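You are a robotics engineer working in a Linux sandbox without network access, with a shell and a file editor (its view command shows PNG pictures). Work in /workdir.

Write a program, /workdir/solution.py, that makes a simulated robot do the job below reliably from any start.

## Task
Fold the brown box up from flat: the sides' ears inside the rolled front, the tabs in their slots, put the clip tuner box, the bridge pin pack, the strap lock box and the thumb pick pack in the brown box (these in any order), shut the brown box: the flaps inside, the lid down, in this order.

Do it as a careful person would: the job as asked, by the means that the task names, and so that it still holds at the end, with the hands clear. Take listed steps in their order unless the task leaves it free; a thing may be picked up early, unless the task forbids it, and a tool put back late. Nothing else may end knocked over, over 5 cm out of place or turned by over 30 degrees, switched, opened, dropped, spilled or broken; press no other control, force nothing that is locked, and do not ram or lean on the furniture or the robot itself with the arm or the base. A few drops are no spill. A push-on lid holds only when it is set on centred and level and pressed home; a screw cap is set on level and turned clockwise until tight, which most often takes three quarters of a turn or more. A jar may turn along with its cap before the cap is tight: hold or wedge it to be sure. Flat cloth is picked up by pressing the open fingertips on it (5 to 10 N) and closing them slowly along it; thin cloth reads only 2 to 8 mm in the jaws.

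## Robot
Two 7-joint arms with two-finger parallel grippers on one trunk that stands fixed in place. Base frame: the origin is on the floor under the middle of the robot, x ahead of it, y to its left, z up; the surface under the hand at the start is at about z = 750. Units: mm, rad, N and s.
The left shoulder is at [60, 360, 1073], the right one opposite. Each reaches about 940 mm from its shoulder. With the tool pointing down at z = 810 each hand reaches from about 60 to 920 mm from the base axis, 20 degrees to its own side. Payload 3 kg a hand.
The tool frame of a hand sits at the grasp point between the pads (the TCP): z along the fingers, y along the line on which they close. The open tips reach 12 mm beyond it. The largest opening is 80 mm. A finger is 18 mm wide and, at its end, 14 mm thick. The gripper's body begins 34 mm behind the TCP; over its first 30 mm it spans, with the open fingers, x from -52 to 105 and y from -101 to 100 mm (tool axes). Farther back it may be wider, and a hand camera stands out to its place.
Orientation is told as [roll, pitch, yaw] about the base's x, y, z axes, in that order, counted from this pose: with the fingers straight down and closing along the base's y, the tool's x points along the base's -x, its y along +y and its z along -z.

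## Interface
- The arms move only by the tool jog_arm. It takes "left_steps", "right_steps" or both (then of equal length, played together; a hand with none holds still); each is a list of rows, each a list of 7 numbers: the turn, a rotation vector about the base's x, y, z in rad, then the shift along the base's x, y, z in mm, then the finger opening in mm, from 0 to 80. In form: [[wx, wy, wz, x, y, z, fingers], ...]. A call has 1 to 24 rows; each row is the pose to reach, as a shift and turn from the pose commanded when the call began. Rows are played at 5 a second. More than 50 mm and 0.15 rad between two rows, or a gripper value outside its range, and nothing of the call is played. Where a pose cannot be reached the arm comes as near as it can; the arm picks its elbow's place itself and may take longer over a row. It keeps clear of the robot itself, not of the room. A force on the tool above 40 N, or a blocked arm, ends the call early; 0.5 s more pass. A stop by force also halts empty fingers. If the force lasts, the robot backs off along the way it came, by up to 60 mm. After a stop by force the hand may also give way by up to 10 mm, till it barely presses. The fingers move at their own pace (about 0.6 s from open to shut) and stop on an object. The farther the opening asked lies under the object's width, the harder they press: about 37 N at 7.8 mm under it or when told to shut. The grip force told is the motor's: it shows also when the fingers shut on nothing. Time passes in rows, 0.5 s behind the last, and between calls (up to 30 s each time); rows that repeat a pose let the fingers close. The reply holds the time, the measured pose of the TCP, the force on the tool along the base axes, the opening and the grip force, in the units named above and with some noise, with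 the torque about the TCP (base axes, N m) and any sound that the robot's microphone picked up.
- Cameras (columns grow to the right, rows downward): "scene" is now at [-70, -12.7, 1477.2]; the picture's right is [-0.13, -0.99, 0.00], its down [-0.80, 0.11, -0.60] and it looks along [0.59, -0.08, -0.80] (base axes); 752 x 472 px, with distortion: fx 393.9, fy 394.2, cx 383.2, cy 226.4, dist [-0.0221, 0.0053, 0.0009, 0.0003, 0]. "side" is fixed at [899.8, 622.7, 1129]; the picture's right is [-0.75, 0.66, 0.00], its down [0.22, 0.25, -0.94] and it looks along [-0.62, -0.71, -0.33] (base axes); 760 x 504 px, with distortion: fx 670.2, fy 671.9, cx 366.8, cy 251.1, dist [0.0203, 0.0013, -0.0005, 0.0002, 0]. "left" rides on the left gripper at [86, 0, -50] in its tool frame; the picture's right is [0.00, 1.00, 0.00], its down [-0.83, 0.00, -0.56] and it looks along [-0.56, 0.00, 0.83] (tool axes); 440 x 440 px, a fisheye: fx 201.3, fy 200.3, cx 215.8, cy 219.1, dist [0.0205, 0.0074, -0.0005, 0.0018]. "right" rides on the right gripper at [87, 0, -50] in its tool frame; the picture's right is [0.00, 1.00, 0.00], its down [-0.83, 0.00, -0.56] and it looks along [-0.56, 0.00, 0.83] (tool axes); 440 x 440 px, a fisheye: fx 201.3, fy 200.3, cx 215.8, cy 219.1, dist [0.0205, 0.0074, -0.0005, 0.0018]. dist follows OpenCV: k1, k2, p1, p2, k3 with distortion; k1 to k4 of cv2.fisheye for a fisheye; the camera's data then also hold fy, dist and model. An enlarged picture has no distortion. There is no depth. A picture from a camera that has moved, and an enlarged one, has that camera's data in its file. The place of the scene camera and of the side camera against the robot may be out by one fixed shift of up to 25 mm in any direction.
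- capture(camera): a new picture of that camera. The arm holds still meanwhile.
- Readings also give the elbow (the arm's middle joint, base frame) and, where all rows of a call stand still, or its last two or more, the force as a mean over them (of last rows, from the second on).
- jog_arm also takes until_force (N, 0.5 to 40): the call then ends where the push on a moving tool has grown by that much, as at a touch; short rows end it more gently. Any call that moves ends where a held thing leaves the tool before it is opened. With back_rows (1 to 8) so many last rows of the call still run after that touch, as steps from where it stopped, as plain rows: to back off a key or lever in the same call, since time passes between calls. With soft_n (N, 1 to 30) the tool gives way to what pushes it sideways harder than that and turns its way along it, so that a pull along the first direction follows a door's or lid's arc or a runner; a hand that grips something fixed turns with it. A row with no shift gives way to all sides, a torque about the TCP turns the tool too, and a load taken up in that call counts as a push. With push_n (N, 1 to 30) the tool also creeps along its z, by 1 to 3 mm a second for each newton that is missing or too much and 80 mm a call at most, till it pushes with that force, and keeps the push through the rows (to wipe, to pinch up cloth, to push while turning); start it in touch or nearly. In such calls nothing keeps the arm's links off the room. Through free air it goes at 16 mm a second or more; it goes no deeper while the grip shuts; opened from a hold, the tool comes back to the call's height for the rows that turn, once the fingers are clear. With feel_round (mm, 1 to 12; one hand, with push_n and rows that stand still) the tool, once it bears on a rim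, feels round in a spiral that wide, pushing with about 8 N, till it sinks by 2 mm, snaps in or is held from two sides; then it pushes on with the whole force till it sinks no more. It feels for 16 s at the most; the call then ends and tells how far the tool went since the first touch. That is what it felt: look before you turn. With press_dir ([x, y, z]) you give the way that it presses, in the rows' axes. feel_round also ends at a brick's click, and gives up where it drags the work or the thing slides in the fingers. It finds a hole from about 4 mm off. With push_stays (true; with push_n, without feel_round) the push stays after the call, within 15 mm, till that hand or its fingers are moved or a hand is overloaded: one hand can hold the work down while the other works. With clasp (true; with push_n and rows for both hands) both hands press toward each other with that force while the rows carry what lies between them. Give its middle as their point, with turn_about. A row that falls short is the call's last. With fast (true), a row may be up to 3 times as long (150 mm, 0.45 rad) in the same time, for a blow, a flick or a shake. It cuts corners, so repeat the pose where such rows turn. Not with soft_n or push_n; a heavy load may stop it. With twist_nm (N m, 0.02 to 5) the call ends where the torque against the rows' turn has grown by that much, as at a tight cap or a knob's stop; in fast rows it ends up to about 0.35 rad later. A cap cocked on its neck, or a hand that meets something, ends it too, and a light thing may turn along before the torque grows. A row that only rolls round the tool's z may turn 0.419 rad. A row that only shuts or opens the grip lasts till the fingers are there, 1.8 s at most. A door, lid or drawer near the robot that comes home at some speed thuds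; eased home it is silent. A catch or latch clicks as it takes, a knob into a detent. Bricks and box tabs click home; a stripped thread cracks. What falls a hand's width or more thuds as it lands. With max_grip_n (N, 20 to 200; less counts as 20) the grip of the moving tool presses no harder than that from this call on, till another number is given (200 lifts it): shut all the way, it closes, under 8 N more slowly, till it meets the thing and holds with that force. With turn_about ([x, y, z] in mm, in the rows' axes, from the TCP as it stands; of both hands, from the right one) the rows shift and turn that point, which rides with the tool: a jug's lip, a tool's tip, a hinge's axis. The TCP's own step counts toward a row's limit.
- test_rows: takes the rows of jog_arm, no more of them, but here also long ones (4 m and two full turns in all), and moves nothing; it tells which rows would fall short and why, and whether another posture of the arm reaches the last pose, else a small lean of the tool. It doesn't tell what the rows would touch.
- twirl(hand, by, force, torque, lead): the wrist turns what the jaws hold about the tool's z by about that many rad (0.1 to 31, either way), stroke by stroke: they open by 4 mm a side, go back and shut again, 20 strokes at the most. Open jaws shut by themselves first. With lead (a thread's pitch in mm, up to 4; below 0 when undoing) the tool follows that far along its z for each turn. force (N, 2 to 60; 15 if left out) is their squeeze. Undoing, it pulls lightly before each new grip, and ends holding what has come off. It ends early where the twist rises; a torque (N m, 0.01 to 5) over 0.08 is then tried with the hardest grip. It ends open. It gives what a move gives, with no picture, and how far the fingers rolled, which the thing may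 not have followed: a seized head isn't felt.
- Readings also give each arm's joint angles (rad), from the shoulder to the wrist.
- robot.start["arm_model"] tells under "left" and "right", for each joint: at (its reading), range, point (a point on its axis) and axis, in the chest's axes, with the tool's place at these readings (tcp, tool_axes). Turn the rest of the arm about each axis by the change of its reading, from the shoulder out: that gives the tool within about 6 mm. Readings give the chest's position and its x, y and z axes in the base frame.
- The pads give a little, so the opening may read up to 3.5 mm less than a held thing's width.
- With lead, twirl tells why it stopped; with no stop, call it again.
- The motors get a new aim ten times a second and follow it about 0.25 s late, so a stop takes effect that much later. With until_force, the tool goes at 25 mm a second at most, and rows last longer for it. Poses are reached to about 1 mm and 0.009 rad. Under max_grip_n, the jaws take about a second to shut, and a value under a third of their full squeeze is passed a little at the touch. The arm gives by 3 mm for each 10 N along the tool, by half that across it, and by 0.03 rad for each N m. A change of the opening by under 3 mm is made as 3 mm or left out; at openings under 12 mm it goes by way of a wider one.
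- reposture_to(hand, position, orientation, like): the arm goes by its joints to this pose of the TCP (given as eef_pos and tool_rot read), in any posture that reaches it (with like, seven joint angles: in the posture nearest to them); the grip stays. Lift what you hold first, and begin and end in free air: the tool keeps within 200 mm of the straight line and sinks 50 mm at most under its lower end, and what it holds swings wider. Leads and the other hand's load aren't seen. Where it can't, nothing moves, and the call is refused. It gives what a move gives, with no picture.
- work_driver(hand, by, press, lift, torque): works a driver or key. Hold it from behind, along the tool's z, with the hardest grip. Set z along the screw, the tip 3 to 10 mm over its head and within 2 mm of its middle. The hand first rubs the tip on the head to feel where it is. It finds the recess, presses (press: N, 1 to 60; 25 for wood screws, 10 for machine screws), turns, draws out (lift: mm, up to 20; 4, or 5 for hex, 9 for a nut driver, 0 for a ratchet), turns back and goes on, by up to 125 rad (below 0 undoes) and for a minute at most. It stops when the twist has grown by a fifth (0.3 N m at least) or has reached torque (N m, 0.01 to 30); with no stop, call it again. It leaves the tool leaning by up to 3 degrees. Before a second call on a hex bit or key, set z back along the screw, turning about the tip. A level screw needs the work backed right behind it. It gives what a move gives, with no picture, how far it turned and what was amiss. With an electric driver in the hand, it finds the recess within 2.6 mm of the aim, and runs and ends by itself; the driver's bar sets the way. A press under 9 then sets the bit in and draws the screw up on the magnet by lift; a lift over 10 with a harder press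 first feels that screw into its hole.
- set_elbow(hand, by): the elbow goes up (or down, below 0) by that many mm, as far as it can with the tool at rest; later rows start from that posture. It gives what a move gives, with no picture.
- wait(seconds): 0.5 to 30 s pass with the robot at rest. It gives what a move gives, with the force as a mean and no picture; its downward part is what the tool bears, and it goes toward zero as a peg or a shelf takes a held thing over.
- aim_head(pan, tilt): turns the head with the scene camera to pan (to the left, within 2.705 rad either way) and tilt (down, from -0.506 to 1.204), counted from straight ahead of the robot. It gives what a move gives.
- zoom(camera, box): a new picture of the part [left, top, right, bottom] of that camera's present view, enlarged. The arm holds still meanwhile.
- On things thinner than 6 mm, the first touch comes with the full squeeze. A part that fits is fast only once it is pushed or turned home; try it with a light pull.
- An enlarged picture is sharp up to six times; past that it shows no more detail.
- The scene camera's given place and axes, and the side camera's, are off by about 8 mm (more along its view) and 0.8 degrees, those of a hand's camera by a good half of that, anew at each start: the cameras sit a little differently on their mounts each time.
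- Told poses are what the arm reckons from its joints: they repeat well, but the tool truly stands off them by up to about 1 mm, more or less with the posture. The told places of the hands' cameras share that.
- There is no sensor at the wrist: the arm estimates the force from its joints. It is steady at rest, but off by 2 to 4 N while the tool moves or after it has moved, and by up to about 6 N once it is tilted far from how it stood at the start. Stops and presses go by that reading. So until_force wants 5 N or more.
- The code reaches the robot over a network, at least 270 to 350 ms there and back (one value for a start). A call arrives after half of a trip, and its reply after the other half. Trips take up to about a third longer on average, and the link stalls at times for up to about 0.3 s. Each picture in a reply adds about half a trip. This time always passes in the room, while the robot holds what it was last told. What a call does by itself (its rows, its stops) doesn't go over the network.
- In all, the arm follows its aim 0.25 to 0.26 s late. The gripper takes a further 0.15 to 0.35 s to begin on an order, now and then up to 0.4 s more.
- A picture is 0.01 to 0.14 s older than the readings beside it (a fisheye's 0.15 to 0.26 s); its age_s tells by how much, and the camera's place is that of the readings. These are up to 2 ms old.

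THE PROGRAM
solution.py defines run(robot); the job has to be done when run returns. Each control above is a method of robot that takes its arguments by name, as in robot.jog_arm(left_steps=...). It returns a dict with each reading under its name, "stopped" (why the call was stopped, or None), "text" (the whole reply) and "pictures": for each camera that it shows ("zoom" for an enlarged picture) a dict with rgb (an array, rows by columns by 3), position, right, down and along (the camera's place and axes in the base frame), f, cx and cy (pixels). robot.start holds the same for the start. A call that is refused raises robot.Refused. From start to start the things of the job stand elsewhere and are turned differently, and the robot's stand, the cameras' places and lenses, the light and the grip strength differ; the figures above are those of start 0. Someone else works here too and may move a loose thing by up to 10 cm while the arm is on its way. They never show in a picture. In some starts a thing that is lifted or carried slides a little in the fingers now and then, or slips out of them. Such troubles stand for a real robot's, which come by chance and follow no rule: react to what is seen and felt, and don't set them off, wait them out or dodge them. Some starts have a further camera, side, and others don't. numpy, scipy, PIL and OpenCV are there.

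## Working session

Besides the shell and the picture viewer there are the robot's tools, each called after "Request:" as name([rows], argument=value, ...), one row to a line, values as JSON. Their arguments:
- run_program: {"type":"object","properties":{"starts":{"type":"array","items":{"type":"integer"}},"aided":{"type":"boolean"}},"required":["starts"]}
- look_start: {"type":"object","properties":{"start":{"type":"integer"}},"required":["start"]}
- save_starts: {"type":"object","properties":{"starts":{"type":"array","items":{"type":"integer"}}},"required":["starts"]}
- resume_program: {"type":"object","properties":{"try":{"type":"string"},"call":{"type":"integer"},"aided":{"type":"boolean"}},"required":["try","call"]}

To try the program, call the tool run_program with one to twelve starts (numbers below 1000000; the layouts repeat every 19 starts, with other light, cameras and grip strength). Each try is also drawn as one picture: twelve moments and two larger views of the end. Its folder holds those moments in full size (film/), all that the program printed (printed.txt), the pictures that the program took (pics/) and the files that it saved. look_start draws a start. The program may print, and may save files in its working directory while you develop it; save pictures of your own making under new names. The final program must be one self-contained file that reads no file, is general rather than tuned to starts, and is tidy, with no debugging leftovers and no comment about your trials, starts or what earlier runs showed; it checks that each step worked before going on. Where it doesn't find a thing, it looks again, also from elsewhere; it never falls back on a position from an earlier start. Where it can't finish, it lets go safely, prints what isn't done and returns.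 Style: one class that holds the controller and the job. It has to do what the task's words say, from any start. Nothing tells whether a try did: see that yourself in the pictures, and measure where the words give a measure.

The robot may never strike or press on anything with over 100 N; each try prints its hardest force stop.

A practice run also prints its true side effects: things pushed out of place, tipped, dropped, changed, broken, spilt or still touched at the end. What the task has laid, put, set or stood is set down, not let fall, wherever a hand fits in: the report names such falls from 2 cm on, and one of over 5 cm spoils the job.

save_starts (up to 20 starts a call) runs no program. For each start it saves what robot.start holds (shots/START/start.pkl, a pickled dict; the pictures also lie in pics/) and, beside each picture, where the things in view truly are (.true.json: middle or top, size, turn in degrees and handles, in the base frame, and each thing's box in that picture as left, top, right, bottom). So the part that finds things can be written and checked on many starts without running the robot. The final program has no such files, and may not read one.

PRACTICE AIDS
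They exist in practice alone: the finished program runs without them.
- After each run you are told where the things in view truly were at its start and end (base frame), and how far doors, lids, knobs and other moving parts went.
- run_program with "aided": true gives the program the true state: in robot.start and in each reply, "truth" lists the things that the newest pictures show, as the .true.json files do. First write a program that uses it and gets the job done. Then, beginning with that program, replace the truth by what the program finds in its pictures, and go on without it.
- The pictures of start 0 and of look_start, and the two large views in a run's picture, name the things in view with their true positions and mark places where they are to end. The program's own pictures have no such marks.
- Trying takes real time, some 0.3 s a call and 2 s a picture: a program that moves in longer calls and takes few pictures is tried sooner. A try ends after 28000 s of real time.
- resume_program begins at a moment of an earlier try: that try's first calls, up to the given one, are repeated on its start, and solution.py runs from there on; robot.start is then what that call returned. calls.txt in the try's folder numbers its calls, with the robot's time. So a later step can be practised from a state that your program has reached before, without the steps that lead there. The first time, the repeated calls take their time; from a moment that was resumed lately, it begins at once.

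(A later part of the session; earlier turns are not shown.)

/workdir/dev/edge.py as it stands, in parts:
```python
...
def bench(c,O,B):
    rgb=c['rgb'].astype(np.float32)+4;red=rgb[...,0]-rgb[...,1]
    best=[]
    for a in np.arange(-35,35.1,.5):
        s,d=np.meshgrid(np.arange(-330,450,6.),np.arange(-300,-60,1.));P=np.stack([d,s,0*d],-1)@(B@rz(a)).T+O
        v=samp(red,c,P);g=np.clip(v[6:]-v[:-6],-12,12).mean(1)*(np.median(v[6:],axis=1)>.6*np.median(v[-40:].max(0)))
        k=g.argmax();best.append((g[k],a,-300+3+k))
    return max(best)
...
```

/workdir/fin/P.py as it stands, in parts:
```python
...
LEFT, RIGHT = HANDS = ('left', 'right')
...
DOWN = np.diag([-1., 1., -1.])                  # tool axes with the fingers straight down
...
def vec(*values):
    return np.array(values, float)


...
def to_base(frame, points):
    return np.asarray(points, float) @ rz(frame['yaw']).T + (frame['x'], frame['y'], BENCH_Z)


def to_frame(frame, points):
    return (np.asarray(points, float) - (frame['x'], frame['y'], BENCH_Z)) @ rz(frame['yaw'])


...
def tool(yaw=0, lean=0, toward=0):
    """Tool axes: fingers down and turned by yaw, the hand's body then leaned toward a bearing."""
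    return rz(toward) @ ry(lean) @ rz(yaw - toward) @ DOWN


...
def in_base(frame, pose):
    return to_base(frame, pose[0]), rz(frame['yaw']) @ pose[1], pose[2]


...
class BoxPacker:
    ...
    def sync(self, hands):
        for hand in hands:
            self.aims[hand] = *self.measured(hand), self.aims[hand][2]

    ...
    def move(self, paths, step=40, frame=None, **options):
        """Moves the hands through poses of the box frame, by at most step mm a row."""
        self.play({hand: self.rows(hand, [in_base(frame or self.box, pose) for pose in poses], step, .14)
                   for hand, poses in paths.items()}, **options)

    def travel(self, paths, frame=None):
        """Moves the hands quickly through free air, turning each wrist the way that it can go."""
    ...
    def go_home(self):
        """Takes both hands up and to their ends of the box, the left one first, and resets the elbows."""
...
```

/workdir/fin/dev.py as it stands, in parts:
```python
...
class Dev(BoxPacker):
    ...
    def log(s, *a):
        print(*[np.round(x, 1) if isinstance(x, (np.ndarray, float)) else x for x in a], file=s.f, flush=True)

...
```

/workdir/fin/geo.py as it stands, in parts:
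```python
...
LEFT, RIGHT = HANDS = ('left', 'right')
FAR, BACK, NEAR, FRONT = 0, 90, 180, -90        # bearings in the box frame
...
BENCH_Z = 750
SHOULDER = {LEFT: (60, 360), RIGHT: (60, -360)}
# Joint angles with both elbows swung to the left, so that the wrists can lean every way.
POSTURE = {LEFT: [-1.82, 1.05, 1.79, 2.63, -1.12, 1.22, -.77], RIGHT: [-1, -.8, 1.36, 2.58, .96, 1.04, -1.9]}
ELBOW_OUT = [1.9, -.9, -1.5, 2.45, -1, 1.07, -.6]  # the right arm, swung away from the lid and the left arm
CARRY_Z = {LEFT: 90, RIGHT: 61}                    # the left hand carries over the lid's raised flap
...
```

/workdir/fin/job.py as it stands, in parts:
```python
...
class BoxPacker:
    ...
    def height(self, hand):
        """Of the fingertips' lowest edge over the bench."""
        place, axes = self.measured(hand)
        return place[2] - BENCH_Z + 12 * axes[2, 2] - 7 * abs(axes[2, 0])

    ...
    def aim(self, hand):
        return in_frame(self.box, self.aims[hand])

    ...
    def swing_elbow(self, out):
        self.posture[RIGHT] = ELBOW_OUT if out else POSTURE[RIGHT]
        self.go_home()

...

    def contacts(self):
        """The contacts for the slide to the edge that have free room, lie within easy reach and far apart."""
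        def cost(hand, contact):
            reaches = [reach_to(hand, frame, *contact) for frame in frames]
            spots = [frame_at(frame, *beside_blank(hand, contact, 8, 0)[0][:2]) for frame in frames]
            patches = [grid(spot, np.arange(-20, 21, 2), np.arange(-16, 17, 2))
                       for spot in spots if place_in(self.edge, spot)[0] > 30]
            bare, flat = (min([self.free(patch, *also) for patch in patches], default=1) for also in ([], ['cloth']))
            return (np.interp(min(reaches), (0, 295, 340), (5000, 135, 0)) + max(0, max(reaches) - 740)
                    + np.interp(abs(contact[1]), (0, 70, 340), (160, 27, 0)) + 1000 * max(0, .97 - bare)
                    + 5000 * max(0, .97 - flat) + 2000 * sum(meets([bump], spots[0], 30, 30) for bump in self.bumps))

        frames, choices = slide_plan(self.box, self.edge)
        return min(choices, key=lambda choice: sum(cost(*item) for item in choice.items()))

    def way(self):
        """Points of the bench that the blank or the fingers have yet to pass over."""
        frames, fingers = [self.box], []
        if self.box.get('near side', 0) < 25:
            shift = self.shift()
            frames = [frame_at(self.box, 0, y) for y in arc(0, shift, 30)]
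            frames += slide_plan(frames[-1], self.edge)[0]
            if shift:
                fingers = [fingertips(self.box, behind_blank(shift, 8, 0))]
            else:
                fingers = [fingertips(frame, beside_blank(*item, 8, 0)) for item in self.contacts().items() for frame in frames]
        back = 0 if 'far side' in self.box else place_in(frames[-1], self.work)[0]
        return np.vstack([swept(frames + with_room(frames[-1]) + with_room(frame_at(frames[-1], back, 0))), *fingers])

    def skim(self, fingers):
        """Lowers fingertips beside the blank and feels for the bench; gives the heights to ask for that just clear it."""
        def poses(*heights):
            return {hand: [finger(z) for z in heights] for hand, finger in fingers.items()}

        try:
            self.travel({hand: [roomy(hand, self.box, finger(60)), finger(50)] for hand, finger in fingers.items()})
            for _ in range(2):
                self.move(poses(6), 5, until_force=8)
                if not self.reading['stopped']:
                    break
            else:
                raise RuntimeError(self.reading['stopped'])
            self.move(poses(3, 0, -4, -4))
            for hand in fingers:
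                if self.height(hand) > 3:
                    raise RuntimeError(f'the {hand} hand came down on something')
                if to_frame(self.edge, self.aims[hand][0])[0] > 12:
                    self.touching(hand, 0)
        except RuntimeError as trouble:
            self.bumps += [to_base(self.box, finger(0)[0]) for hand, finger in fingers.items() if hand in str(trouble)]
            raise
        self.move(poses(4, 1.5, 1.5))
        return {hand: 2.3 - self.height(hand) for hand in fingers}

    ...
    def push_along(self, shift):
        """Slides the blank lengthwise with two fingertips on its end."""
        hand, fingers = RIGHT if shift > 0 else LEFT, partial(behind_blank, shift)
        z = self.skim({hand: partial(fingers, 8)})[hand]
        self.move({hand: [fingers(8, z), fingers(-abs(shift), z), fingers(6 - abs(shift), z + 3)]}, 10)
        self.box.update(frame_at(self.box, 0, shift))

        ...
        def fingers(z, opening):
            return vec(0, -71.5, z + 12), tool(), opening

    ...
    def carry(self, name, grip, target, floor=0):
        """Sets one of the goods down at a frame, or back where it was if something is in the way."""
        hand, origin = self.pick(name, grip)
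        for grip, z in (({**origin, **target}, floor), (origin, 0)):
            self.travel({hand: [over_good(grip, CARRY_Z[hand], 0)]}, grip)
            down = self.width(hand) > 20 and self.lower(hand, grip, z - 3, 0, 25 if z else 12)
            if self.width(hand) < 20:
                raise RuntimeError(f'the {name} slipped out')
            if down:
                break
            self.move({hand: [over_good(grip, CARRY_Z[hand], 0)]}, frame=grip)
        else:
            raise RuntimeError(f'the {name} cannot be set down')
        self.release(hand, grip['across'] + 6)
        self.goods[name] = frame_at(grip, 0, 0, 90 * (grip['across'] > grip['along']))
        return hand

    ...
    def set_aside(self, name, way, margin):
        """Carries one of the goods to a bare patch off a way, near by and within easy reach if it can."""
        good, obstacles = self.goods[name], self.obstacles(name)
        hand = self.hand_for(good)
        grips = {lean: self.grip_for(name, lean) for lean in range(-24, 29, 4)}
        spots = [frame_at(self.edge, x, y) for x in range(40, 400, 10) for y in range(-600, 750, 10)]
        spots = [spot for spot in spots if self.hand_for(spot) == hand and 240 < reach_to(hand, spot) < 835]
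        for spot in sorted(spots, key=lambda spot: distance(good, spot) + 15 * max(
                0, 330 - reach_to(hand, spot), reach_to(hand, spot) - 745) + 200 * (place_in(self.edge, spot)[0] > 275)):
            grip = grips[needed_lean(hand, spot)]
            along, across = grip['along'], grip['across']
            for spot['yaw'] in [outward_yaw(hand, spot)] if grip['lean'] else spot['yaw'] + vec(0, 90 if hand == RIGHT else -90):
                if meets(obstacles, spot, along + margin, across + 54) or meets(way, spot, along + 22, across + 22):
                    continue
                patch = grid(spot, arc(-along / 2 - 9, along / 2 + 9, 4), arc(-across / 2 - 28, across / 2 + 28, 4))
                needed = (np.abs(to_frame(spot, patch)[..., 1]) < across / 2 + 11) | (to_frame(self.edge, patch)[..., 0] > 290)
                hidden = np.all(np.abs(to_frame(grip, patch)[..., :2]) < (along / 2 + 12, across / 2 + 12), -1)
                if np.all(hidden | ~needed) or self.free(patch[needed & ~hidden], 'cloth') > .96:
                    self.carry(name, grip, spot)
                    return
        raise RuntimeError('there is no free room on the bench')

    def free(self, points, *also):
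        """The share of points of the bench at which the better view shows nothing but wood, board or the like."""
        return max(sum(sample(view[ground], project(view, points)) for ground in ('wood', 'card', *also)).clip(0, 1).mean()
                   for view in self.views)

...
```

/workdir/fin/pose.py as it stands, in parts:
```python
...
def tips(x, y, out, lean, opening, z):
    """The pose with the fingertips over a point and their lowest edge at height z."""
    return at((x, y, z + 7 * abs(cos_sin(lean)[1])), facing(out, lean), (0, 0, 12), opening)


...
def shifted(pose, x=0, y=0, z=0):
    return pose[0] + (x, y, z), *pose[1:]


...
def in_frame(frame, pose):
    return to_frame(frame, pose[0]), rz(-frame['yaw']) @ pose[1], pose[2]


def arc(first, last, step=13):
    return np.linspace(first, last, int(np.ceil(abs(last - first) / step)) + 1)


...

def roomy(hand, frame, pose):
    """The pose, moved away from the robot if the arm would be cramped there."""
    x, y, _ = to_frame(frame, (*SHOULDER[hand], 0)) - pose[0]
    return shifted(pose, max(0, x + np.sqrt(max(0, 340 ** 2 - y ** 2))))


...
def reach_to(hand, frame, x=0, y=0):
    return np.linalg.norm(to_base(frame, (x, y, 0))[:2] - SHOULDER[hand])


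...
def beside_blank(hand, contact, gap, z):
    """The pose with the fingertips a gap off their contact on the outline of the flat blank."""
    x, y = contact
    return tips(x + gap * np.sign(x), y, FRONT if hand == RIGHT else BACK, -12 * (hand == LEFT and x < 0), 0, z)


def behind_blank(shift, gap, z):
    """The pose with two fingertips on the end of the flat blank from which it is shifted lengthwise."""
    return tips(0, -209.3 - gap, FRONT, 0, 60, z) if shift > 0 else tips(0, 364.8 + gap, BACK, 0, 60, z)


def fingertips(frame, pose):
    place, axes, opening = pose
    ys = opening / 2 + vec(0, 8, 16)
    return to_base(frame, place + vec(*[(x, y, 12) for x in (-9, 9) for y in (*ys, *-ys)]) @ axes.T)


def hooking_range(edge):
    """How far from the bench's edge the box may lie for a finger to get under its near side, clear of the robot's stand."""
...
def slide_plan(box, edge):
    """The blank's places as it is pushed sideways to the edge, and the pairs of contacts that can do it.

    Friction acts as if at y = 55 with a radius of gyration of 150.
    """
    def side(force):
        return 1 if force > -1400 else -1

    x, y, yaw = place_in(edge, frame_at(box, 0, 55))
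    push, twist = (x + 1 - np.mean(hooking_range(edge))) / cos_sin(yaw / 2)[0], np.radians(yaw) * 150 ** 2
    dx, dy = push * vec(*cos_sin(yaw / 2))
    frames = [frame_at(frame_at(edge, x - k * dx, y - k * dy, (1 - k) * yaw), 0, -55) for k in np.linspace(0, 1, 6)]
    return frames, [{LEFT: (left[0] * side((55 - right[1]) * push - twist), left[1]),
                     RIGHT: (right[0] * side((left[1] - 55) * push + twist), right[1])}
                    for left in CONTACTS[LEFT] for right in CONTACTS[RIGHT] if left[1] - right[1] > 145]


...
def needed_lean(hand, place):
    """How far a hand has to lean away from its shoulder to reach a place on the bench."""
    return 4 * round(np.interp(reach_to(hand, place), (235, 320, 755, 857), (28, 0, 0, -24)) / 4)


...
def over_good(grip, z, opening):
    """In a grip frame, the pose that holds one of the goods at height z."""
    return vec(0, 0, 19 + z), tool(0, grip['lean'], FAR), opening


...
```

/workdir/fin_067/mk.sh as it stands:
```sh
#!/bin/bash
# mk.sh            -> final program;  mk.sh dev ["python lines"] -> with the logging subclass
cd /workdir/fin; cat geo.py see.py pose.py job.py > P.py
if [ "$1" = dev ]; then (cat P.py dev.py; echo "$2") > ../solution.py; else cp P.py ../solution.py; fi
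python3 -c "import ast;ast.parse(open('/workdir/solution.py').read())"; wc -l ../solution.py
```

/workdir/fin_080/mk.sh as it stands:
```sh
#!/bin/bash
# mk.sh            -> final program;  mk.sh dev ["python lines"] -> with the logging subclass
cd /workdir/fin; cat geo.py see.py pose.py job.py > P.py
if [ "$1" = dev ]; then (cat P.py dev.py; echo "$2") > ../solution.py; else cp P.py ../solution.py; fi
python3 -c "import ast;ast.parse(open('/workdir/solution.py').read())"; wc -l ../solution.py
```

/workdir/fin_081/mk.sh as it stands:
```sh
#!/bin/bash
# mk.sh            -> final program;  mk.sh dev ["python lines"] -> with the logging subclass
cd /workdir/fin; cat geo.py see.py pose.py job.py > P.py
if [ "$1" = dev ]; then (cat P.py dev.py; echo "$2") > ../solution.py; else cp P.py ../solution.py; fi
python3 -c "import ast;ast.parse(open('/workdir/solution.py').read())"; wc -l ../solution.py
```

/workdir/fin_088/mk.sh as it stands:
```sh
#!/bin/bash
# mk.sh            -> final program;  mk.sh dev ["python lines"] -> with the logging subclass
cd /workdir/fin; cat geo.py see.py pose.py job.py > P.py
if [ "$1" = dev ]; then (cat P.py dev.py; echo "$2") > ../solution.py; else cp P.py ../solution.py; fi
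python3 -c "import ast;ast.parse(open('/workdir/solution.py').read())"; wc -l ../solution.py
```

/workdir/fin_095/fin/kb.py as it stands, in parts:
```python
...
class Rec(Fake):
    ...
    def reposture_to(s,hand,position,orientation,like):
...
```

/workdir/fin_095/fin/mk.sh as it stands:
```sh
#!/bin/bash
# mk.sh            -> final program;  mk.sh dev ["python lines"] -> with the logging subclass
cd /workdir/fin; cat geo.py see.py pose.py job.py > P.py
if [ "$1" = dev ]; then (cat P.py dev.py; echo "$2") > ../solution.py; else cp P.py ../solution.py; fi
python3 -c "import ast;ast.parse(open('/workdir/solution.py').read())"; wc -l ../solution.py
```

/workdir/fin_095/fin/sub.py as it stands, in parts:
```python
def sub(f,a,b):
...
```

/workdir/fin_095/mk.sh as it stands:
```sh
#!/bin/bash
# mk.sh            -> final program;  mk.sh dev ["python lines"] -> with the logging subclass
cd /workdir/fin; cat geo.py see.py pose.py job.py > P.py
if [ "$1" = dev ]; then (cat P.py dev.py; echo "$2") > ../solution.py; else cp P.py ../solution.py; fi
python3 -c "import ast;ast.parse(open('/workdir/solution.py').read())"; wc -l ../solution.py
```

View /tmp/v.png

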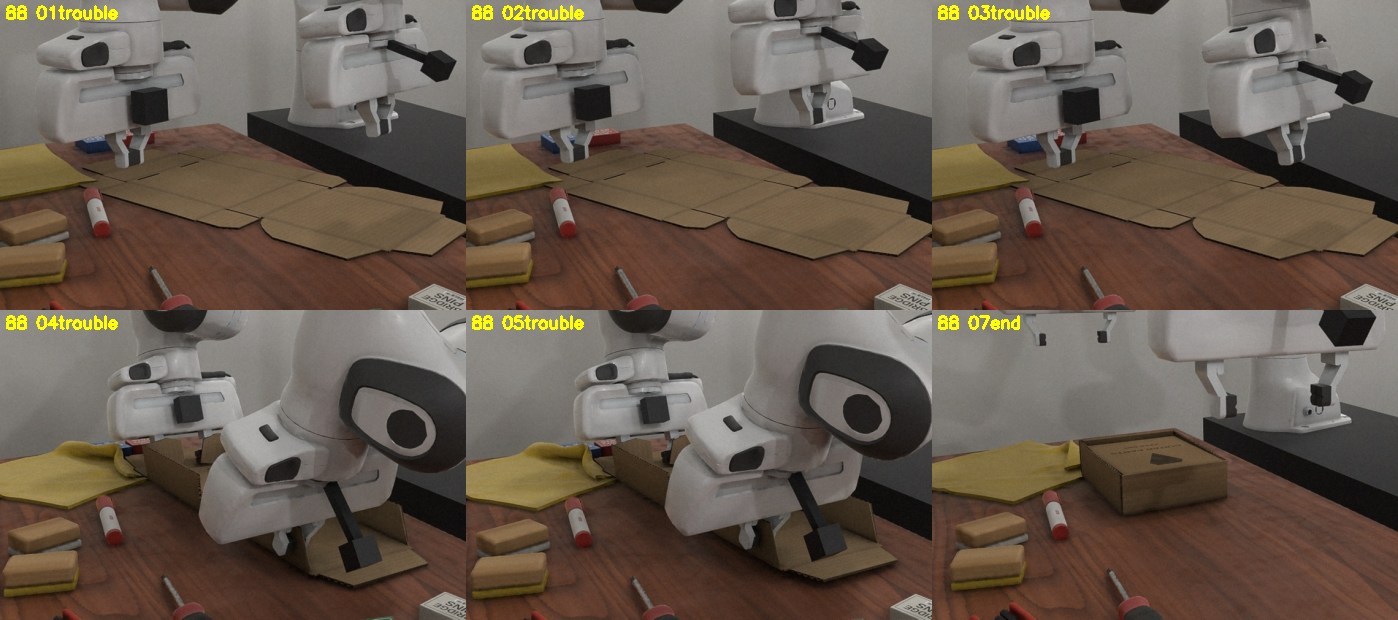

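View /workdir/runs/099_start78/v_01trouble.jpg

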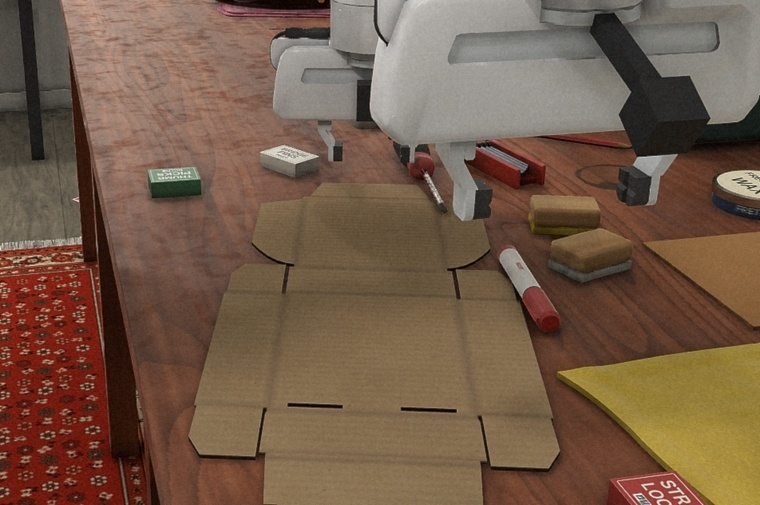

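```bash
cd /workdir/fin && cat probe.py pshow.py; grep -n -E ' (68[0-9]|60[0-9])\.' ../runs/099_start81/calls.txt | tail -8; grep -E ' (60[0-9])\.' ../runs/099_start93/calls.txt | tail -8; sed -n 1,60p ksim.py
```

```text
def probe(s):
    import re
    R = pickle.load(open('/tmp/segs.pkl', 'rb')); s.box = dict(x=440, y=-60, yaw=0); s.edge = dict(x=280, y=-60, yaw=0); out = {}
    for elbow in (False, True):
        s.posture[RIGHT] = ELBOW_OUT if elbow else POSTURE[RIGHT]; s.go_home()
        for n, segs in R.items():
            for k, (tag, e, box, rows) in enumerate(segs):
                if e != elbow or not re.search(ONLY, tag): continue
                for name, (dx, dy, yaw) in VARIANTS.items():
                    if name != '0' and re.search('park|pack|bring|start', tag) or elbow and yaw > 0 and 0: continue
                    if re.search('flap|lid|near side44|push', tag): yaw = yaw / 3
                    new = frame_at(box, dx, dy, yaw); kw = {}
                    for i, hand in enumerate(HANDS):
                        place, axes, _ = s.aims[hand]; P = [in_base(new, in_frame(box, (*row[i], 40))) for row in rows]
                        kw[hand + '_steps'] = [vec(*rotvec(a @ axes.T), *(p - place), w).tolist() for p, a, w in P]
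                    try: t = s.robot.r.test_rows(**kw)['text']
                    except s.robot.Refused as x: t = 'REFUSED ' + str(x)
                    out[n, k, tag, name] = t, [[in_frame(box, (*row[i], 0)) for i in (0, 1)] for row in rows]
    pickle.dump(out, open('/tmp/probe.pkl', 'wb'))
    raise SystemExit
Dev.fold_up = probe
ONLY = '.'
VARIANTS = {'0': (0, 0, 0), '+': (0, 40, 5), '-': (0, -40, 5)}
import pickle,re,sys,numpy as np
O=pickle.load(open('/tmp/probe.pkl','rb'));G={}
for (n,k,tag,v),(t,rows) in O.items():
    if 'every row' in t: continue
    if 'REFUSED' in t: G.setdefault((tag,'REF',t[8:60]),[]).append(f'{n}{v}');continue
    for m in re.finditer(r'(left|right) hand would fall short: row ([\d, ]+)[^(]*\(row (\d+): ([^;]*); short by ([\d.]+) mm and ([\d.]+) rad',t):
        h,rs,r,why,mm,rad=m.groups();p=rows[int(r)-1][h=='right'][0]
        if float(mm)<3 and float(rad)<.03: continue
        G.setdefault((tag,h[0],why[-22:]),[]).append(f"{n}{v.strip('0')}:{float(mm):.0f}@({p[0]:.0f},{p[1]:.0f},{p[2]:.0f})x{len(rs.split(','))}")
print(len(O),'tests')
for k,v in sorted(G.items()): print(*k,'|',*v[:int(sys.argv[1]) if sys.argv[1:] else 9],f'[{len(v)}]')
272:272 606.2 s jog_arm
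273:273 609.9 s jog_arm
316:316 681.0 s jog_arm
317:317 683.1 s jog_arm
318:318 685.4 s jog_arm
319:319 687.2 s jog_arm
320:320 688.2 s jog_arm
321:321 688.5 s zoom
268 601.8 s jog_arm
269 603.8 s jog_arm
270 605.7 s jog_arm
271 608.4 s jog_arm
272 609.4 s jog_arm
273 609.7 s zoom
"""offline kinematic run of the job: joint margins and arm-arm clearance per step"""
import pickle,glob,json,sys,traceback,importlib
import numpy as np,cv2
import P
from P import *
S0=pickle.load(open('/workdir/shots/0/start.pkl','rb'))
EDGE={0:317,1:367,2:315,3:316,4:266,5:216,6:316,7:266,8:366,9:467,10:217,11:316,12:266,13:316,14:266,15:366,17:216,18:266}
class Arm:
    def __init__(s,h):
        s.h=h;m=S0['arm_model'][h];s.rng=np.array(m['range']);g=-1 if h==LEFT else 1;y=SHOULDER[h][1]
        s.pt=vec((60,y,1073),(60,y,1073),(60,y,1389),(142.5,y,1389),(60,y,1773),(60,y,1773),(-28,y,1880));s.ax=vec((0,0,g),(0,1,0),(0,0,g),(0,1,0),(0,0,g),(0,1,0),(0,0,g));s.tcp=vec(-28,y,1980)
        # capsules: link index (after which joint), ends in the zero pose, radius
        C=[(2,(60,0,1169),(60,0,1319),60),(3,(142,-60,1389),(142,60,1389),60),(4,(60,0,1463),(60,0,1563),60),(4,(60,70,1573),(60,90,1713),28),(5,(60,-10,1773),(60,80,1773),50),
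           (6,(-28,0,1720),(-28,0,1860),44),(6,(-28,-75,1915),(-28,75,1915),30),(6,(20,0,1905),(70,0,1915),18),(0,(60,0,750),(60,0,1073),70),(1,(60,-60,1073),(60,60,1073),60)]
        s.caps=[(k,np.linspace(vec(*a),vec(*b),5)+(0,y,0),r) for k,a,b,r in C];s.rad=np.repeat([c[2] for c in s.caps],5)
    def fk(s,q,full=False):
        R=np.eye(3);t=np.zeros(3);O=[];Z=[];F=[]
        for k in range(7):
            O.append(R@s.pt[k]+t);Z.append(R@s.ax[k]);Q=cv2.Rodrigues(s.ax[k]*q[k])[0];t=t+R@(s.pt[k]-Q@s.pt[k]);R=R@Q;F.append((R,t))
        if full: return np.vstack([p@F[k][0].T+F[k][1] for k,p,r in s.caps]),O[3]
        p=R@s.tcp+t;O=np.array(O);Z=np.array(Z);d=(p-O)/300
        return p,R,np.vstack([Z[:,1]*d[:,2]-Z[:,2]*d[:,1],Z[:,2]*d[:,0]-Z[:,0]*d[:,2],Z[:,0]*d[:,1]-Z[:,1]*d[:,0],Z.T])
    def ik(s,q,p,R,n=40,like=None):
        q=np.array(q,float)
        for i in range(n):
            a,Q,J=s.fk(q);e=np.r_[(p-a)/300,cv2.Rodrigues(R@Q.T)[0][:,0]];k=np.linalg.norm(e)
            if k<2e-3 and like is None: break
            for _ in range(2):
                H=J.T@np.linalg.inv(J@J.T+1e-3*np.eye(6));d=H@(e*min(1,.12/(k+1e-9)))
                if like is not None and i<n-8: d+=.3*(np.eye(7)-H@J)@(like-q)
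                hit=(q+d<s.rng[:,0])|(q+d>s.rng[:,1])
                if not hit.any(): break
                J=J*~hit
            q=np.clip(q+d,*s.rng.T)
        return q,k
ARM={h:Arm(h) for h in HANDS}
def clearance(q):
    a,b=(ARM[h].fk(q[h],True)[0] for h in HANDS);D=np.linalg.norm(a[:,None]-b[None],axis=2)-ARM[LEFT].rad[:,None]-ARM[RIGHT].rad[None]
    return D.min()
def own(h,q):
    a=ARM[h].fk(q,True)[0];r=ARM[h].rad;return (np.linalg.norm(a[20:40,None]-a[None,40:],axis=2)-r[20:40,None]-r[None,40:]).min()
class Fake:
    class Refused(Exception): pass
    def __init__(s,S):
        s.q={h:np.array(S[h+'_joint angles']) for h in HANDS};s.cmd={h:ARM[h].fk(s.q[h])[:2] for h in HANDS};s.w={h:80 for h in HANDS};s.t=0;s.start=s.reply();s.stat={};s.tag='start';s.nrep=0
    def reply(s):
        r={'stopped':None,'text':'','heard':'click, click' if 'roll' in getattr(s,'tag','') else ''}
        for h in HANDS:
            p,R=s.cmd[h];r.update({h+'_eef_pos':list(p),h+'_tool_rot':list(Rotation.from_matrix(R@DOWN).as_euler('xyz')),h+'_width':s.w[h],h+'_grasp_force':0,h+'_joint angles':list(s.q[h]),h+'_elbow':list(ARM[h].fk(s.q[h],True)[1])})
        return r
    def note(s,err):
        d=s.stat.setdefault(s.tag,{'arms':(999,),'l':(9,),'r':(9,),'own':(999,),'err':(0,),'sing':(9,)});ln=[f.name[:8]+str(f.lineno) for f in traceback.extract_stack() if f.filename.endswith('P.py') and f.name not in('play','move','travel')][-1]
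        d['arms']=min(d['arms'],(round(clearance(s.q)),ln))
        for h in HANDS:
            m=np.minimum(s.q[h]-ARM[h].rng[:,0],ARM[h].rng[:,1]-s.q[h]);d[h[0]]=min(d[h[0]],(round(m.min(),2),int(m.argmin()+1),ln));d['own']=min(d['own'],(round(own(h,s.q[h])),h[0],ln));d['sing']=min(d['sing'],(round(s.q[h][5],2),h[0],ln))
        d['err']=max(d['err'],(round(err*300),ln))
    def jog_arm(s,**k):
        c=dict(s.cmd);rows={h:k[h+'_steps'] for h in HANDS if h+'_steps' in k};n=len(list(rows.values())[0]);s.t+=.85+.2*n;assert n<=24
        last={h:np.zeros(7) for h in rows}
        for i in range(n):
```

```bash
cd /workdir/fin && cat > probe2.py <<'EOF'
def probe(s):
    s.box = dict(x=408, y=-43, yaw=0); s.edge = dict(x=216, y=-43, yaw=0); s.go_home()
    for (x, y, yaw), like in (((-45, 522, -68), [-2.3, 1.1, 1.6, 2.8, -1.4, 1.2, -.6]), ((-45, 522, 22), [-2.3, 1.1, 1.6, 2.8, -1.4, 1.2, -.6]), ((-29, 446, -39), [-2, 1.1, 1.6, 2.8, -1.4, 1.2, .1]), ((-29, 446, 51), [-2, 1.1, 1.6, 2.8, -1.4, 1.2, .1]), ((-30, 465, 10), [-2, 1.2, 1.6, 2.8, -1.5, 1.2, .9])):
        place, axes, _ = in_base(s.box, (vec(x, y, 109), tool(yaw), 50))
        s.reading = s.robot.reposture_to(hand=LEFT, position=place.tolist(), like=like, orientation=Rotation.from_matrix(axes @ DOWN).as_euler('xyz').tolist()); s.sync([LEFT])
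        s.log(x, y, yaw, s.reading['left_joint angles'], s.reading['left_elbow'])
        for name, rows in (('straight', [(8 * k, -40 * k) for k in range(1, 8)]), ('bulge', [(25, -35), (45, -70), (55, -110), (60, -150), (60, -190), (60, -230)]), ('out', [(40, 0), (70, -30), (80, -70), (80, -110), (80, -150), (80, -190)]), ('small', [(k, -10 * k) for k in range(1, 20)])):
            t = s.robot.r.test_rows(left_steps=[[0, 0, 0, a, b, 0, 50] for a, b in rows])['text']
            s.log('  ', name, t.replace('\n', ' ')[:230])
    raise SystemExit
Dev.fold_up = probe
EOF
./mk.sh dev "$(cat probe2.py)"
```

```text
1732 ../solution.py
```

Request:
run_program(starts=[81], aided=true)

```text
start 81: the program ran to its end; ended at 20 s after 10 calls; force stops 0; side effects: none; picture: runs/100_start81/film.png
truly, at the start (base frame, mm): brown box middle [330.0, 4.0, 751.0], turned -17.0 degrees; clip tuner box middle [317.0, -297.0, 759.0], turned -78.0 degrees; brown box inside top [330.0, 6.0, 753.0], turned -17.0 degrees; bridge pin pack middle [290.0, 462.0, 758.0], turned -162.0 degrees; strap lock box middle [409.0, -273.0, 759.0], turned -159.0 degrees; thumb pick pack middle [458.0, 434.0, 758.0], turned -90.0 degrees; cross screwdriver middle [545.0, 320.0, 765.0], turned -97.0 degrees; largest hex key middle [627.0, 330.0, 765.0], turned to -0.0 degrees (shut 0.0, open 180.0); second hex key middle [633.0, 336.0, 765.0], turned to -0.0 degrees (shut 0.0, open 180.0); third hex key middle [638.0, 342.0, 765.0], turned to -0.0 degrees (shut 0.0, open 180.0); smallest hex key middle [641.0, 347.0, 765.0], turned to -0.0 degrees (shut 0.0, open 180.0); folding hex key set middle [635.0, 330.0, 761.0], turned -78.0 degrees; rusty stripped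 screw middle [598.0, 452.0, 753.0], turned -49.0 degrees; rusty stripped screw middle [559.0, 469.0, 753.0], turned 39.0 degrees; brown box lid flap middle [425.0, 325.0, 751.0], turned to 0.0 degrees (shut 90.0, open 0.0); brown box right lid wing middle [476.0, 202.0, 751.0], turned to 0.0 degrees (shut 90.0, open 0.0)
truly, at the end (base frame, mm): brown box middle [330.0, 4.0, 751.0], turned -17.0 degrees; clip tuner box middle [317.0, -297.0, 759.0], turned -78.0 degrees; brown box inside top [330.0, 6.0, 753.0], turned -17.0 degrees; bridge pin pack middle [290.0, 462.0, 758.0], turned -162.0 degrees; strap lock box middle [409.0, -273.0, 759.0], turned -159.0 degrees; thumb pick pack middle [458.0, 434.0, 758.0], turned -90.0 degrees; brown box lid flap middle [425.0, 325.0, 751.0], turned to 0.0 degrees (shut 90.0, open 0.0); cross screwdriver middle [545.0, 320.0, 765.0], turned -97.0 degrees; brown box right front ear middle [386.0, -135.0, 751.0], turned to -0.0 degrees (shut 90.0, open 0.0); brown box lid middle [395.0, 223.0, 751.0], turned to 0.0 degrees (shut 90.0, open 0.0); brown box right lid wing middle [476.0, 202.0, 751.0], turned to 0.0 degrees (shut 90.0, open 0.0); rusty stripped screw middle [559.0, 469.0, 753.0], turned 39.0 degrees; brown box left lid wing middle [315.0, 250.0, 751.0], turned to 0.0 degrees (shut 90.0, open 0.0); largest hex key middle [627.0, 330.0, 765.0], turned to -0.0 degrees (shut 0.0, open 180.0); second hex key middle [633.0, 336.0, 765.0], turned to -0.0 degrees (shut 0.0, open 180.0); third hex key middle [638.0, 342.0, 765.0], turned to -0.0 degrees (shut 0.0, open 180.0)
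truly, parts that move: largest hex key turns from 0 (shut) to 180 (open) degrees: -0 at the start, -0 to -0 on the way, -0 at the end; second hex key turns from 0 (shut) to 180 (open) degrees: -0 at the start, -0 to -0 on the way, -0 at the end; third hex key turns from 0 (shut) to 180 (open) degrees: -0 at the start, -0 to -0 on the way, -0 at the end; smallest hex key turns from 0 (shut) to 180 (open) degrees: -0 at the start, -0 to -0 on the way, -0 at the end; brown box lid flap turns from 90 (shut) to 0 (open) degrees: 0 at the start, 0 to 0 on the way, 0 at the end; brown box right lid wing turns from 90 (shut) to 0 (open) degrees: 0 at the start, 0 to 0 on the way, 0 at the end; brown box right front ear turns from 90 (shut) to 0 (open) degrees: -0 at the start, -0 to -0 on the way, -0 at the end; brown box lid turns from 90 (shut) to 0 (open) degrees: 0 at the start, 0 to 0 on the way, 0 at the end
Not done: folding the box up, packing the goods, shutting the box (it found no way there; nothing moved).
```

```bash
cd /workdir/fin && python3 show.py - -p NONE
```

```text
== 100_start81
  REFUSED reposture_to it found no way there; nothing moved
  shot 1 end li=0 fl=0 fw=0 ffe=-0 nw=0 [-78.  47.   1.] -17.0
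END 19.1 1
```

```bash
cd /workdir/fin && cat > probe2.py <<'EOF'
def probe(s):
    s.box = dict(x=408, y=-43, yaw=0); s.edge = dict(x=216, y=-43, yaw=0)
    for x, y, yaw in ((-45, 522, -68), (-45, 522, 22), (-29, 446, -39), (-29, 446, 51), (-30, 465, 10)):
        s.go_home(); s.log('home', np.round(s.reading['left_joint angles'], 1), s.reading['left_elbow'])
        try:
            s.travel({LEFT: [(vec(x, y, 80), tool(yaw), 50)]}); s.move({LEFT: [(vec(x, y, z), tool(yaw), 50) for z in (60, 109)]})
        except RuntimeError as e: s.log(e)
        s.log(x, y, yaw, np.round(s.reading['left_joint angles'], 1), s.reading['left_elbow'])
        for name, rows in (('straight', [(8 * k, -40 * k) for k in range(1, 8)]), ('bulge', [(25, -35), (45, -70), (55, -110), (60, -150), (60, -190), (60, -230)]), ('out', [(40, 0), (70, -30), (80, -70), (80, -110), (80, -150), (80, -190)]), ('small', [(k, -10 * k) for k in range(1, 20)])):
            t = s.robot.r.test_rows(left_steps=[[0, 0, 0, a, b, 0, 50] for a, b in rows])['text']
            s.log('  ', name, t.replace('\n', ' ')[:200])
    raise SystemExit
Dev.fold_up = probe
EOF
./mk.sh dev "$(cat probe2.py)"
```

```text
1734 ../solution.py
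```

Request:
run_program(starts=[81], aided=true)

```text
start 81: the program ran to its end; ended at 64 s after 50 calls; force stops 0; side effects: none; picture: runs/101_start81/film.png
truly, at the start (base frame, mm): brown box middle [330.0, 4.0, 751.0], turned -17.0 degrees; clip tuner box middle [317.0, -297.0, 759.0], turned -78.0 degrees; brown box inside top [330.0, 6.0, 753.0], turned -17.0 degrees; bridge pin pack middle [290.0, 462.0, 758.0], turned -162.0 degrees; strap lock box middle [409.0, -273.0, 759.0], turned -159.0 degrees; thumb pick pack middle [458.0, 434.0, 758.0], turned -90.0 degrees; cross screwdriver middle [545.0, 320.0, 765.0], turned -97.0 degrees; largest hex key middle [627.0, 330.0, 765.0], turned to -0.0 degrees (shut 0.0, open 180.0); second hex key middle [633.0, 336.0, 765.0], turned to -0.0 degrees (shut 0.0, open 180.0); third hex key middle [638.0, 342.0, 765.0], turned to -0.0 degrees (shut 0.0, open 180.0); smallest hex key middle [641.0, 347.0, 765.0], turned to -0.0 degrees (shut 0.0, open 180.0); folding hex key set middle [635.0, 330.0, 761.0], turned -78.0 degrees; rusty stripped screw middle [598.0, 452.0, 753.0], turned -49.0 degrees; rusty stripped screw middle [559.0, 469.0, 753.0], turned 39.0 degrees; brown box lid flap middle [425.0, 325.0, 751.0], turned to 0.0 degrees (shut 90.0, open 0.0); brown box right lid wing middle [476.0, 202.0, 751.0], turned to 0.0 degrees (shut 90.0, open 0.0)
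truly, at the end (base frame, mm): brown box middle [330.0, 4.0, 751.0], turned -17.0 degrees; clip tuner box middle [317.0, -297.0, 759.0], turned -78.0 degrees; brown box inside top [330.0, 6.0, 753.0], turned -17.0 degrees; bridge pin pack middle [290.0, 462.0, 758.0], turned -162.0 degrees; strap lock box middle [409.0, -273.0, 759.0], turned -159.0 degrees; thumb pick pack middle [458.0, 434.0, 758.0], turned -90.0 degrees; brown box lid flap middle [425.0, 325.0, 751.0], turned to 0.0 degrees (shut 90.0, open 0.0); brown box left lid wing middle [315.0, 250.0, 751.0], turned to 0.0 degrees (shut 90.0, open 0.0); rusty stripped screw middle [559.0, 469.0, 753.0], turned 39.0 degrees; cross screwdriver middle [545.0, 320.0, 765.0], turned -97.0 degrees; brown box right front ear middle [386.0, -135.0, 751.0], turned to -0.0 degrees (shut 90.0, open 0.0); brown box lid middle [395.0, 223.0, 751.0], turned to 0.0 degrees (shut 90.0, open 0.0); rusty stripped screw middle [598.0, 452.0, 753.0], turned -49.0 degrees; guitar pick middle [569.0, 536.0, 752.0], turned -60.0 degrees; brown box inner wall middle [280.0, -162.0, 751.0], turned to 0.0 degrees (shut 90.0, open 0.0); pick tray middle [570.0, 570.0, 759.0], turned -90.0 degrees
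truly, parts that move: largest hex key turns from 0 (shut) to 180 (open) degrees: -0 at the start, -0 to -0 on the way, -0 at the end; second hex key turns from 0 (shut) to 180 (open) degrees: -0 at the start, -0 to -0 on the way, -0 at the end; third hex key turns from 0 (shut) to 180 (open) degrees: -0 at the start, -0 to -0 on the way, -0 at the end; smallest hex key turns from 0 (shut) to 180 (open) degrees: -0 at the start, -0 to -0 on the way, -0 at the end; brown box lid flap turns from 90 (shut) to 0 (open) degrees: 0 at the start, 0 to 0 on the way, 0 at the end; brown box right lid wing turns from 90 (shut) to 0 (open) degrees: 0 at the start, 0 to 0 on the way, 0 at the end; brown box right front ear turns from 90 (shut) to 0 (open) degrees: -0 at the start, -0 to -0 on the way, -0 at the end; brown box lid turns from 90 (shut) to 0 (open) degrees: 0 at the start, 0 to 0 on the way, 0 at the end
```

```bash
cd /workdir/fin && python3 show.py - -p NONE
```

```text
== 101_start81
home [-1.8  1.   1.8  2.6 -1.1  1.2 -0.8] [80.1, 631.2, 1253.9]
  ! 15.4 probe:1727 left hand out of reach, approached as far as the arm can: row 2 (row 2: the arm would meet the robot's body; short by 3.0 mm and 0.0 rad)
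     l[-45 522  82] w49.9 F[ 2  0 -1] q[-2.2  1.3  1.5  2.8 -1.6  1.3 -0.6] r[  40 -190  192] w80.0 F[ 0 -1  3] q[-1.  -0.7  1.3  2.6  0.9  1.  -1.9]
out of reach of the left hand
-45 522 -68 [-2.2  1.3  1.5  2.8 -1.6  1.3 -0.6] [-64.1, 650.0, 1158.2]
   straight left hand would fall short: row 1, 2, 3, 4, 5, 6, 7 (row 1: the arm would meet the robot's body; short by 40.0 mm and 0.0 rad; another posture of the arm reaches the last pose)
   bulge every row is in reach
   out every row is in reach
   small left hand would fall short: row 1, 2, 3, 4, 5, 6, 7, 8, 9, 10, 11, 12, 13, 14, 15, 16, 17, 18, 19 (row 1: the arm would meet the robot's body; short by 10.0 mm and 0.0 rad; another posture of the arm 
home [-1.8  1.   1.8  2.6 -1.1  1.2 -0.8] [81.1, 631.9, 1251.9]
  ! 25.7 probe:1727 left hand out of reach, approached as far as the arm can: row 2 (row 2: the arm would meet the robot's body; short by 9.0 mm and 0.0 rad)
     l[-46 522  76] w49.9 F[2 0 0] q[-2.2  1.3  1.4  2.8 -1.6  1.3  0.9] r[  40 -190  192] w80.0 F[0 0 0] q[-1.  -0.7  1.3  2.6  0.9  1.  -1.9]
out of reach of the left hand
-45 522 22 [-2.2  1.3  1.4  2.8 -1.6  1.3  0.9] [-67.0, 652.1, 1144.0]
   straight left hand would fall short: row 1, 2, 3, 4, 5, 6, 7 (row 1: the arm would meet the robot's body; short by 38.0 mm and 0.0 rad; another posture of the arm reaches the last pose)
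   bulge every row is in reach
   out every row is in reach
   small left hand would fall short: row 1, 2, 3, 4, 5, 6, 7, 8, 9, 10, 11, 12, 13, 14, 15, 16, 17, 18, 19 (row 1: the arm would meet the robot's body; short by 9.0 mm and 0.0 rad; another posture of the arm r
home [-1.8  1.   1.8  2.6 -1.1  1.2 -0.8] [80.1, 632.9, 1252.0]
  ! 35.9 probe:1727 left hand out of reach, approached as far as the arm can: row 1 elbow left -55 -> [108.0, 463.0, 1379.2]
     l[-29 445  80] w49.9 F[0 1 2] q[-2.   0.3  1.6  2.9 -0.8  0.3 -0.2] r[  40 -190  192] w80.0 F[0 1 2] q[-1.  -0.7  1.3  2.6  0.9  1.  -1.9]
-29 446 -39 [-2.3  0.3  2.   2.9 -0.8  0.5 -0.3] [65.2, 470.1, 1380.1]
   straight every row is in reach
   bulge every row is in reach
   out every row is in reach
   small every row is in reach
home [-1.8  1.   1.8  2.6 -1.1  1.2 -0.8] [79.0, 632.8, 1252.0]
  ! 47.9 probe:1727 left hand out of reach, approached as far as the arm can: row 1 elbow left -55 -> [107.1, 467.0, 1378.0]
     l[-28 445  80] w49.9 F[0 2 1] q[-1.9  0.3  1.6  2.9 -0.8  0.4  1.3] r[  40 -190  192] w80.0 F[-1  2  2] q[-1.  -0.7  1.3  2.6  0.9  1.  -1.9]
-29 446 51 [-2.3  0.3  2.   2.9 -0.8  0.5  1.3] [64.9, 470.0, 1381.1]
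   straight every row is in reach
   bulge every row is in reach
   out every row is in reach
   small every row is in reach
home [-1.8  1.   1.8  2.6 -1.1  1.2 -0.8] [79.9, 630.9, 1252.9]
  ! 60.3 probe:1727 left hand out of reach, approached as far as the arm can: row 1 elbow left -55 -> [102.0, 473.1, 1376.9]
     l[-30 465  80] w49.9 F[1 2 1] q[-2.   0.3  1.6  2.9 -0.9  0.4  0.6] r[  40 -190  192] w80.0 F[ 1 -1  0] q[-1.  -0.7  1.3  2.6  0.9  1.  -1.9]
-30 465 10 [-2.3  0.4  1.9  2.9 -0.8  0.5  0.5] [59.1, 473.0, 1379.0]
   straight every row is in reach
   bulge every row is in reach
   out every row is in reach
   small every row is in reach
  shot 1 end in=0 li=0 fl=0 ffe=-0 nw=0 [-78.  47.   1.] -17.0
END 62.4 1
```

```bash
cd /workdir/fin && cp -r ../fin ../fin_099 && cat > e1.py <<'EOF'
from sub import sub
sub('pose.py', '''    x, y = contact
    return tips(x + gap * np.sign(x), y, FRONT if hand == RIGHT else BACK, -12 * (hand == LEFT and x < 0), 0, z)


def behind_blank(shift, gap, z):
    """The pose with two fingertips on the end of the flat blank from which it is shifted lengthwise."""
    return tips(0, -209.3 - gap, FRONT, 0, 60, z) if shift > 0 else tips(0, 364.8 + gap, BACK, 0, 60, z)


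def fingertips(frame, pose):
    place, axes, opening = pose
    ys = opening / 2 + vec(0, 8, 16)
    return to_base(frame, place + vec(*[(x, y, 12) for x in (-9, 9) for y in (*ys, *-ys)]) @ axes.T)
''', '''    x, y = contact
    return tips(x + gap * np.sign(x), y, FRONT if hand == RIGHT else BACK, 0, 0, z)


def behind_blank(shift, x, gap, z):
    """The pose with two fingertips either side of x on the end of the flat blank from which it is shifted lengthwise."""
    y, out = (-209.3 - gap, FRONT) if shift > 0 else (364.8 + gap, BACK)
    return tips(x, y, out, 0, 60 - 1.5 * abs(x), z)


def fingertips(frame, pose, margin=0):
    """Points of the base frame that cover the fingertips of a pose and a margin round them."""
    place, axes, opening = pose
    ys = opening / 2 + arc(-margin, 16 + margin, 3)
    return to_base(frame, place + vec(*product(arc(-9 - margin, 9 + margin, 3), (*ys, *-ys), [12])) @ axes.T)
''')
sub('pose.py', 'radius of gyration of 150.', 'radius of gyration of 180.')
sub('pose.py', 'force > -1400', 'force > -1100')
sub('pose.py', 'np.radians(yaw) * 150 ** 2', 'np.radians(yaw) * 180 ** 2')
sub('pose.py', '''    return 4 * round(np.interp(reach_to(hand, place), (235, 320, 755, 857), (28, 0, 0, -24)) / 4)''',
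 '''    return 4 * round(np.interp(reach_to(hand, place), (NEAREST[hand] - 85, NEAREST[hand], 755, 857), (28, 0, 0, -24)) / 4)''')
sub('geo.py', '''SHOULDER = {LEFT: (60, 360), RIGHT: (60, -360)}
''', '''SHOULDER = {LEFT: (60, 360), RIGHT: (60, -360)}
NEAREST = {LEFT: 345, RIGHT: 320}                  # how near to its shoulder an upright hand can work
''')
sub('pose.py', '''def roomy(hand, frame, pose):
    """The pose, moved away from the robot if the arm would be cramped there."""
    x, y, _ = to_frame(frame, (*SHOULDER[hand], 0)) - pose[0]
    return shifted(pose, max(0, x + np.sqrt(max(0, 340 ** 2 - y ** 2))))
''', '''def roomy(hand, frame, pose, reach=340):
    """The pose, moved away from the robot if the arm would be cramped there."""
    x, y, _ = to_frame(frame, (*SHOULDER[hand], 0)) - pose[0]
    return shifted(pose, max(0, x + np.sqrt(max(0, reach ** 2 - y ** 2))))
''')
s = open('job.py').read()
a, b = s.index('    def contacts(self):'), s.index('    def way(self):')
s = s[:a] + '''    def crowding(self, frames, pose):
        """A cost for what has been seen or felt where the fingertips of a pose would stand on the bench."""
        patches = [fingertips(frame, pose, 5) for frame in frames]
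        bare = min([self.free(patch) for patch in patches if to_frame(self.edge, patch)[:, 0].min() > 10], default=1)
        felt = sum(np.linalg.norm(bump - to_base(frames[0], pose[0])) < 9 for bump in self.bumps)
        return 5000 * max(0, .96 - bare) + 2000 * felt

    def end_contact(self, shift):
        """The fingers for a lengthwise shift: on the middle of the blank's end, unless that is crowded."""
        return min((partial(behind_blank, shift, x) for x in (0, -11, 11)),
                   key=lambda fingers: self.crowding([self.box], fingers(8, 0)))

    def contacts(self):
        """The contacts for the slide to the edge that have free room, lie within easy reach and far apart."""
        def cost(hand, contact):
            reaches = [reach_to(hand, frame, *contact) for frame in frames]
            return (np.interp(min(reaches) - NEAREST[hand], (-300, -35, 20), (5000, 170, 0)) + max(0, max(reaches) - 740)
                    + np.interp(abs(contact[1]), (0, 70, 340), (160, 27, 0))
                    + self.crowding(frames, beside_blank(hand, contact, 8, 0)))

        frames, choices = slide_plan(self.box, self.edge)
        return min(choices, key=lambda choice: sum(cost(*item) for item in choice.items()))

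''' + s[b:]
open('job.py', 'w').write(s)
sub('job.py', 'fingertips(self.box, behind_blank(shift, 8, 0))', 'fingertips(self.box, self.end_contact(shift)(8, 0))')
sub('job.py', 'RIGHT if shift > 0 else LEFT, partial(behind_blank, shift)', 'RIGHT if shift > 0 else LEFT, self.end_contact(shift)')
sub('job.py', '''            self.move(poses(3, 0, -4, -4))
            for hand in fingers:
                if self.height(hand) > 3:''', '''            self.move(poses(*arc(4.5, -3.5, 1), -3.5))
            for hand in fingers:
                if self.height(hand) > 1.8:''')
sub('job.py', '''self.contacts()
        z = self.skim(''', '''self.contacts()
        self.swing_elbow(out=contacts[LEFT][0] < 0)
        self.posture = dict(POSTURE)
        z = self.skim(''')
sub('job.py', '''        for grip, z in (({**origin, **target}, floor), (origin, 0)):
            self.travel({hand: [over_good(grip, CARRY_Z[hand], 0)]}, grip)
''', '''        for grip, z in (({**origin, **target}, floor), (origin, 0)):
            above = in_frame(self.box, in_base(grip, over_good(grip, CARRY_Z[hand], 0)))
            self.travel({hand: [roomy(hand, self.box, self.aim(hand), 410)] * (hand == LEFT) + [above]})
''')
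sub('job.py', '0, 330 - reach_to(hand, spot), reach_to(hand, spot) - 745)', '0, NEAREST[hand] + 20 - reach_to(hand, spot), reach_to(hand, spot) - 745)')
EOF
python3 e1.py && ./mk.sh dev && cat t10.py t9.py
```

```text
1736 ../solution.py
from t9 import *
S=pickle.load(open('surveys.pkl','rb')); ims=[]
def views(d):
    r=R(d); s=S[d]
    return [corrected(make_view(h,r.capture(h)['pictures'][h],s['card'][h]),s['errors'][h]) for h in HANDS*2]
if __name__=='__main__':
  for d,s in S.items():
    V=views(d); g=grid(s['box'],np.arange(-140,140,2.),np.arange(370,-210,-2.),3)
    shape=paint(g.shape,[(p[:,:2]-(-140,370))*(.5,-.5) for p in POLYGONS.values()])
    o=[sample(v['other'],project(v,g)) for v in V]
    im=np.dstack([shape*.3+o[2]*.7,o[0],np.minimum(o[0],o[2])*shape])
    im=(im*255).astype(np.uint8).copy(); cv2.putText(im,d[4:].replace('start',''),(2,280),0,.5,(255,255,255),1); ims.append(im)
  while len(ims)%8: ims.append(ims[0]*0)
  cv2.imwrite('/tmp/v.png',cv2.resize(np.vstack([np.hstack(ims[i:i+8]) for i in range(0,len(ims),8)]),None,fx=1.25,fy=1.25))
"""replays the survey of earlier runs offline -> /tmp/surveys.pkl"""
import pickle,cv2,numpy as np,glob,json,sys,os
from P import *
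def load(f):
    p=json.load(open(f)); p['rgb']=cv2.imread(f[:-4]+'png')[:,:,::-1].copy(); return p
class R:
    Refused=KeyError
    def __init__(s,d): s.fs=[f for f in sorted(glob.glob(f'/workdir/runs/{d}/pics/*.json')) if not os.path.basename(f).startswith('000')]
    def capture(s,camera):
        f=next(f for f in s.fs if camera in os.path.basename(f)); s.fs.remove(f); return {'pictures':{camera:load(f)}}
def survey(d):
    j=BoxPacker.__new__(BoxPacker); j.robot=R(d); j.errors={h:np.zeros(6) for h in HANDS}; j.card={}; j.goods={}; j.bumps=[]; j.clicks=0
    j.travel=lambda *a:None; j.go_home=lambda:None; j.survey(); return j
if __name__=='__main__':
    out={}
    for d in sys.argv[1:]:
        j=survey(d); out[d]=dict(box=j.box,edge=j.edge,work=j.work,errors=j.errors,card=j.card,goods=j.goods); print(d,{k:round(v) for k,v in j.box.items()},flush=True)
    pickle.dump(out,open('surveys.pkl','wb'))
```

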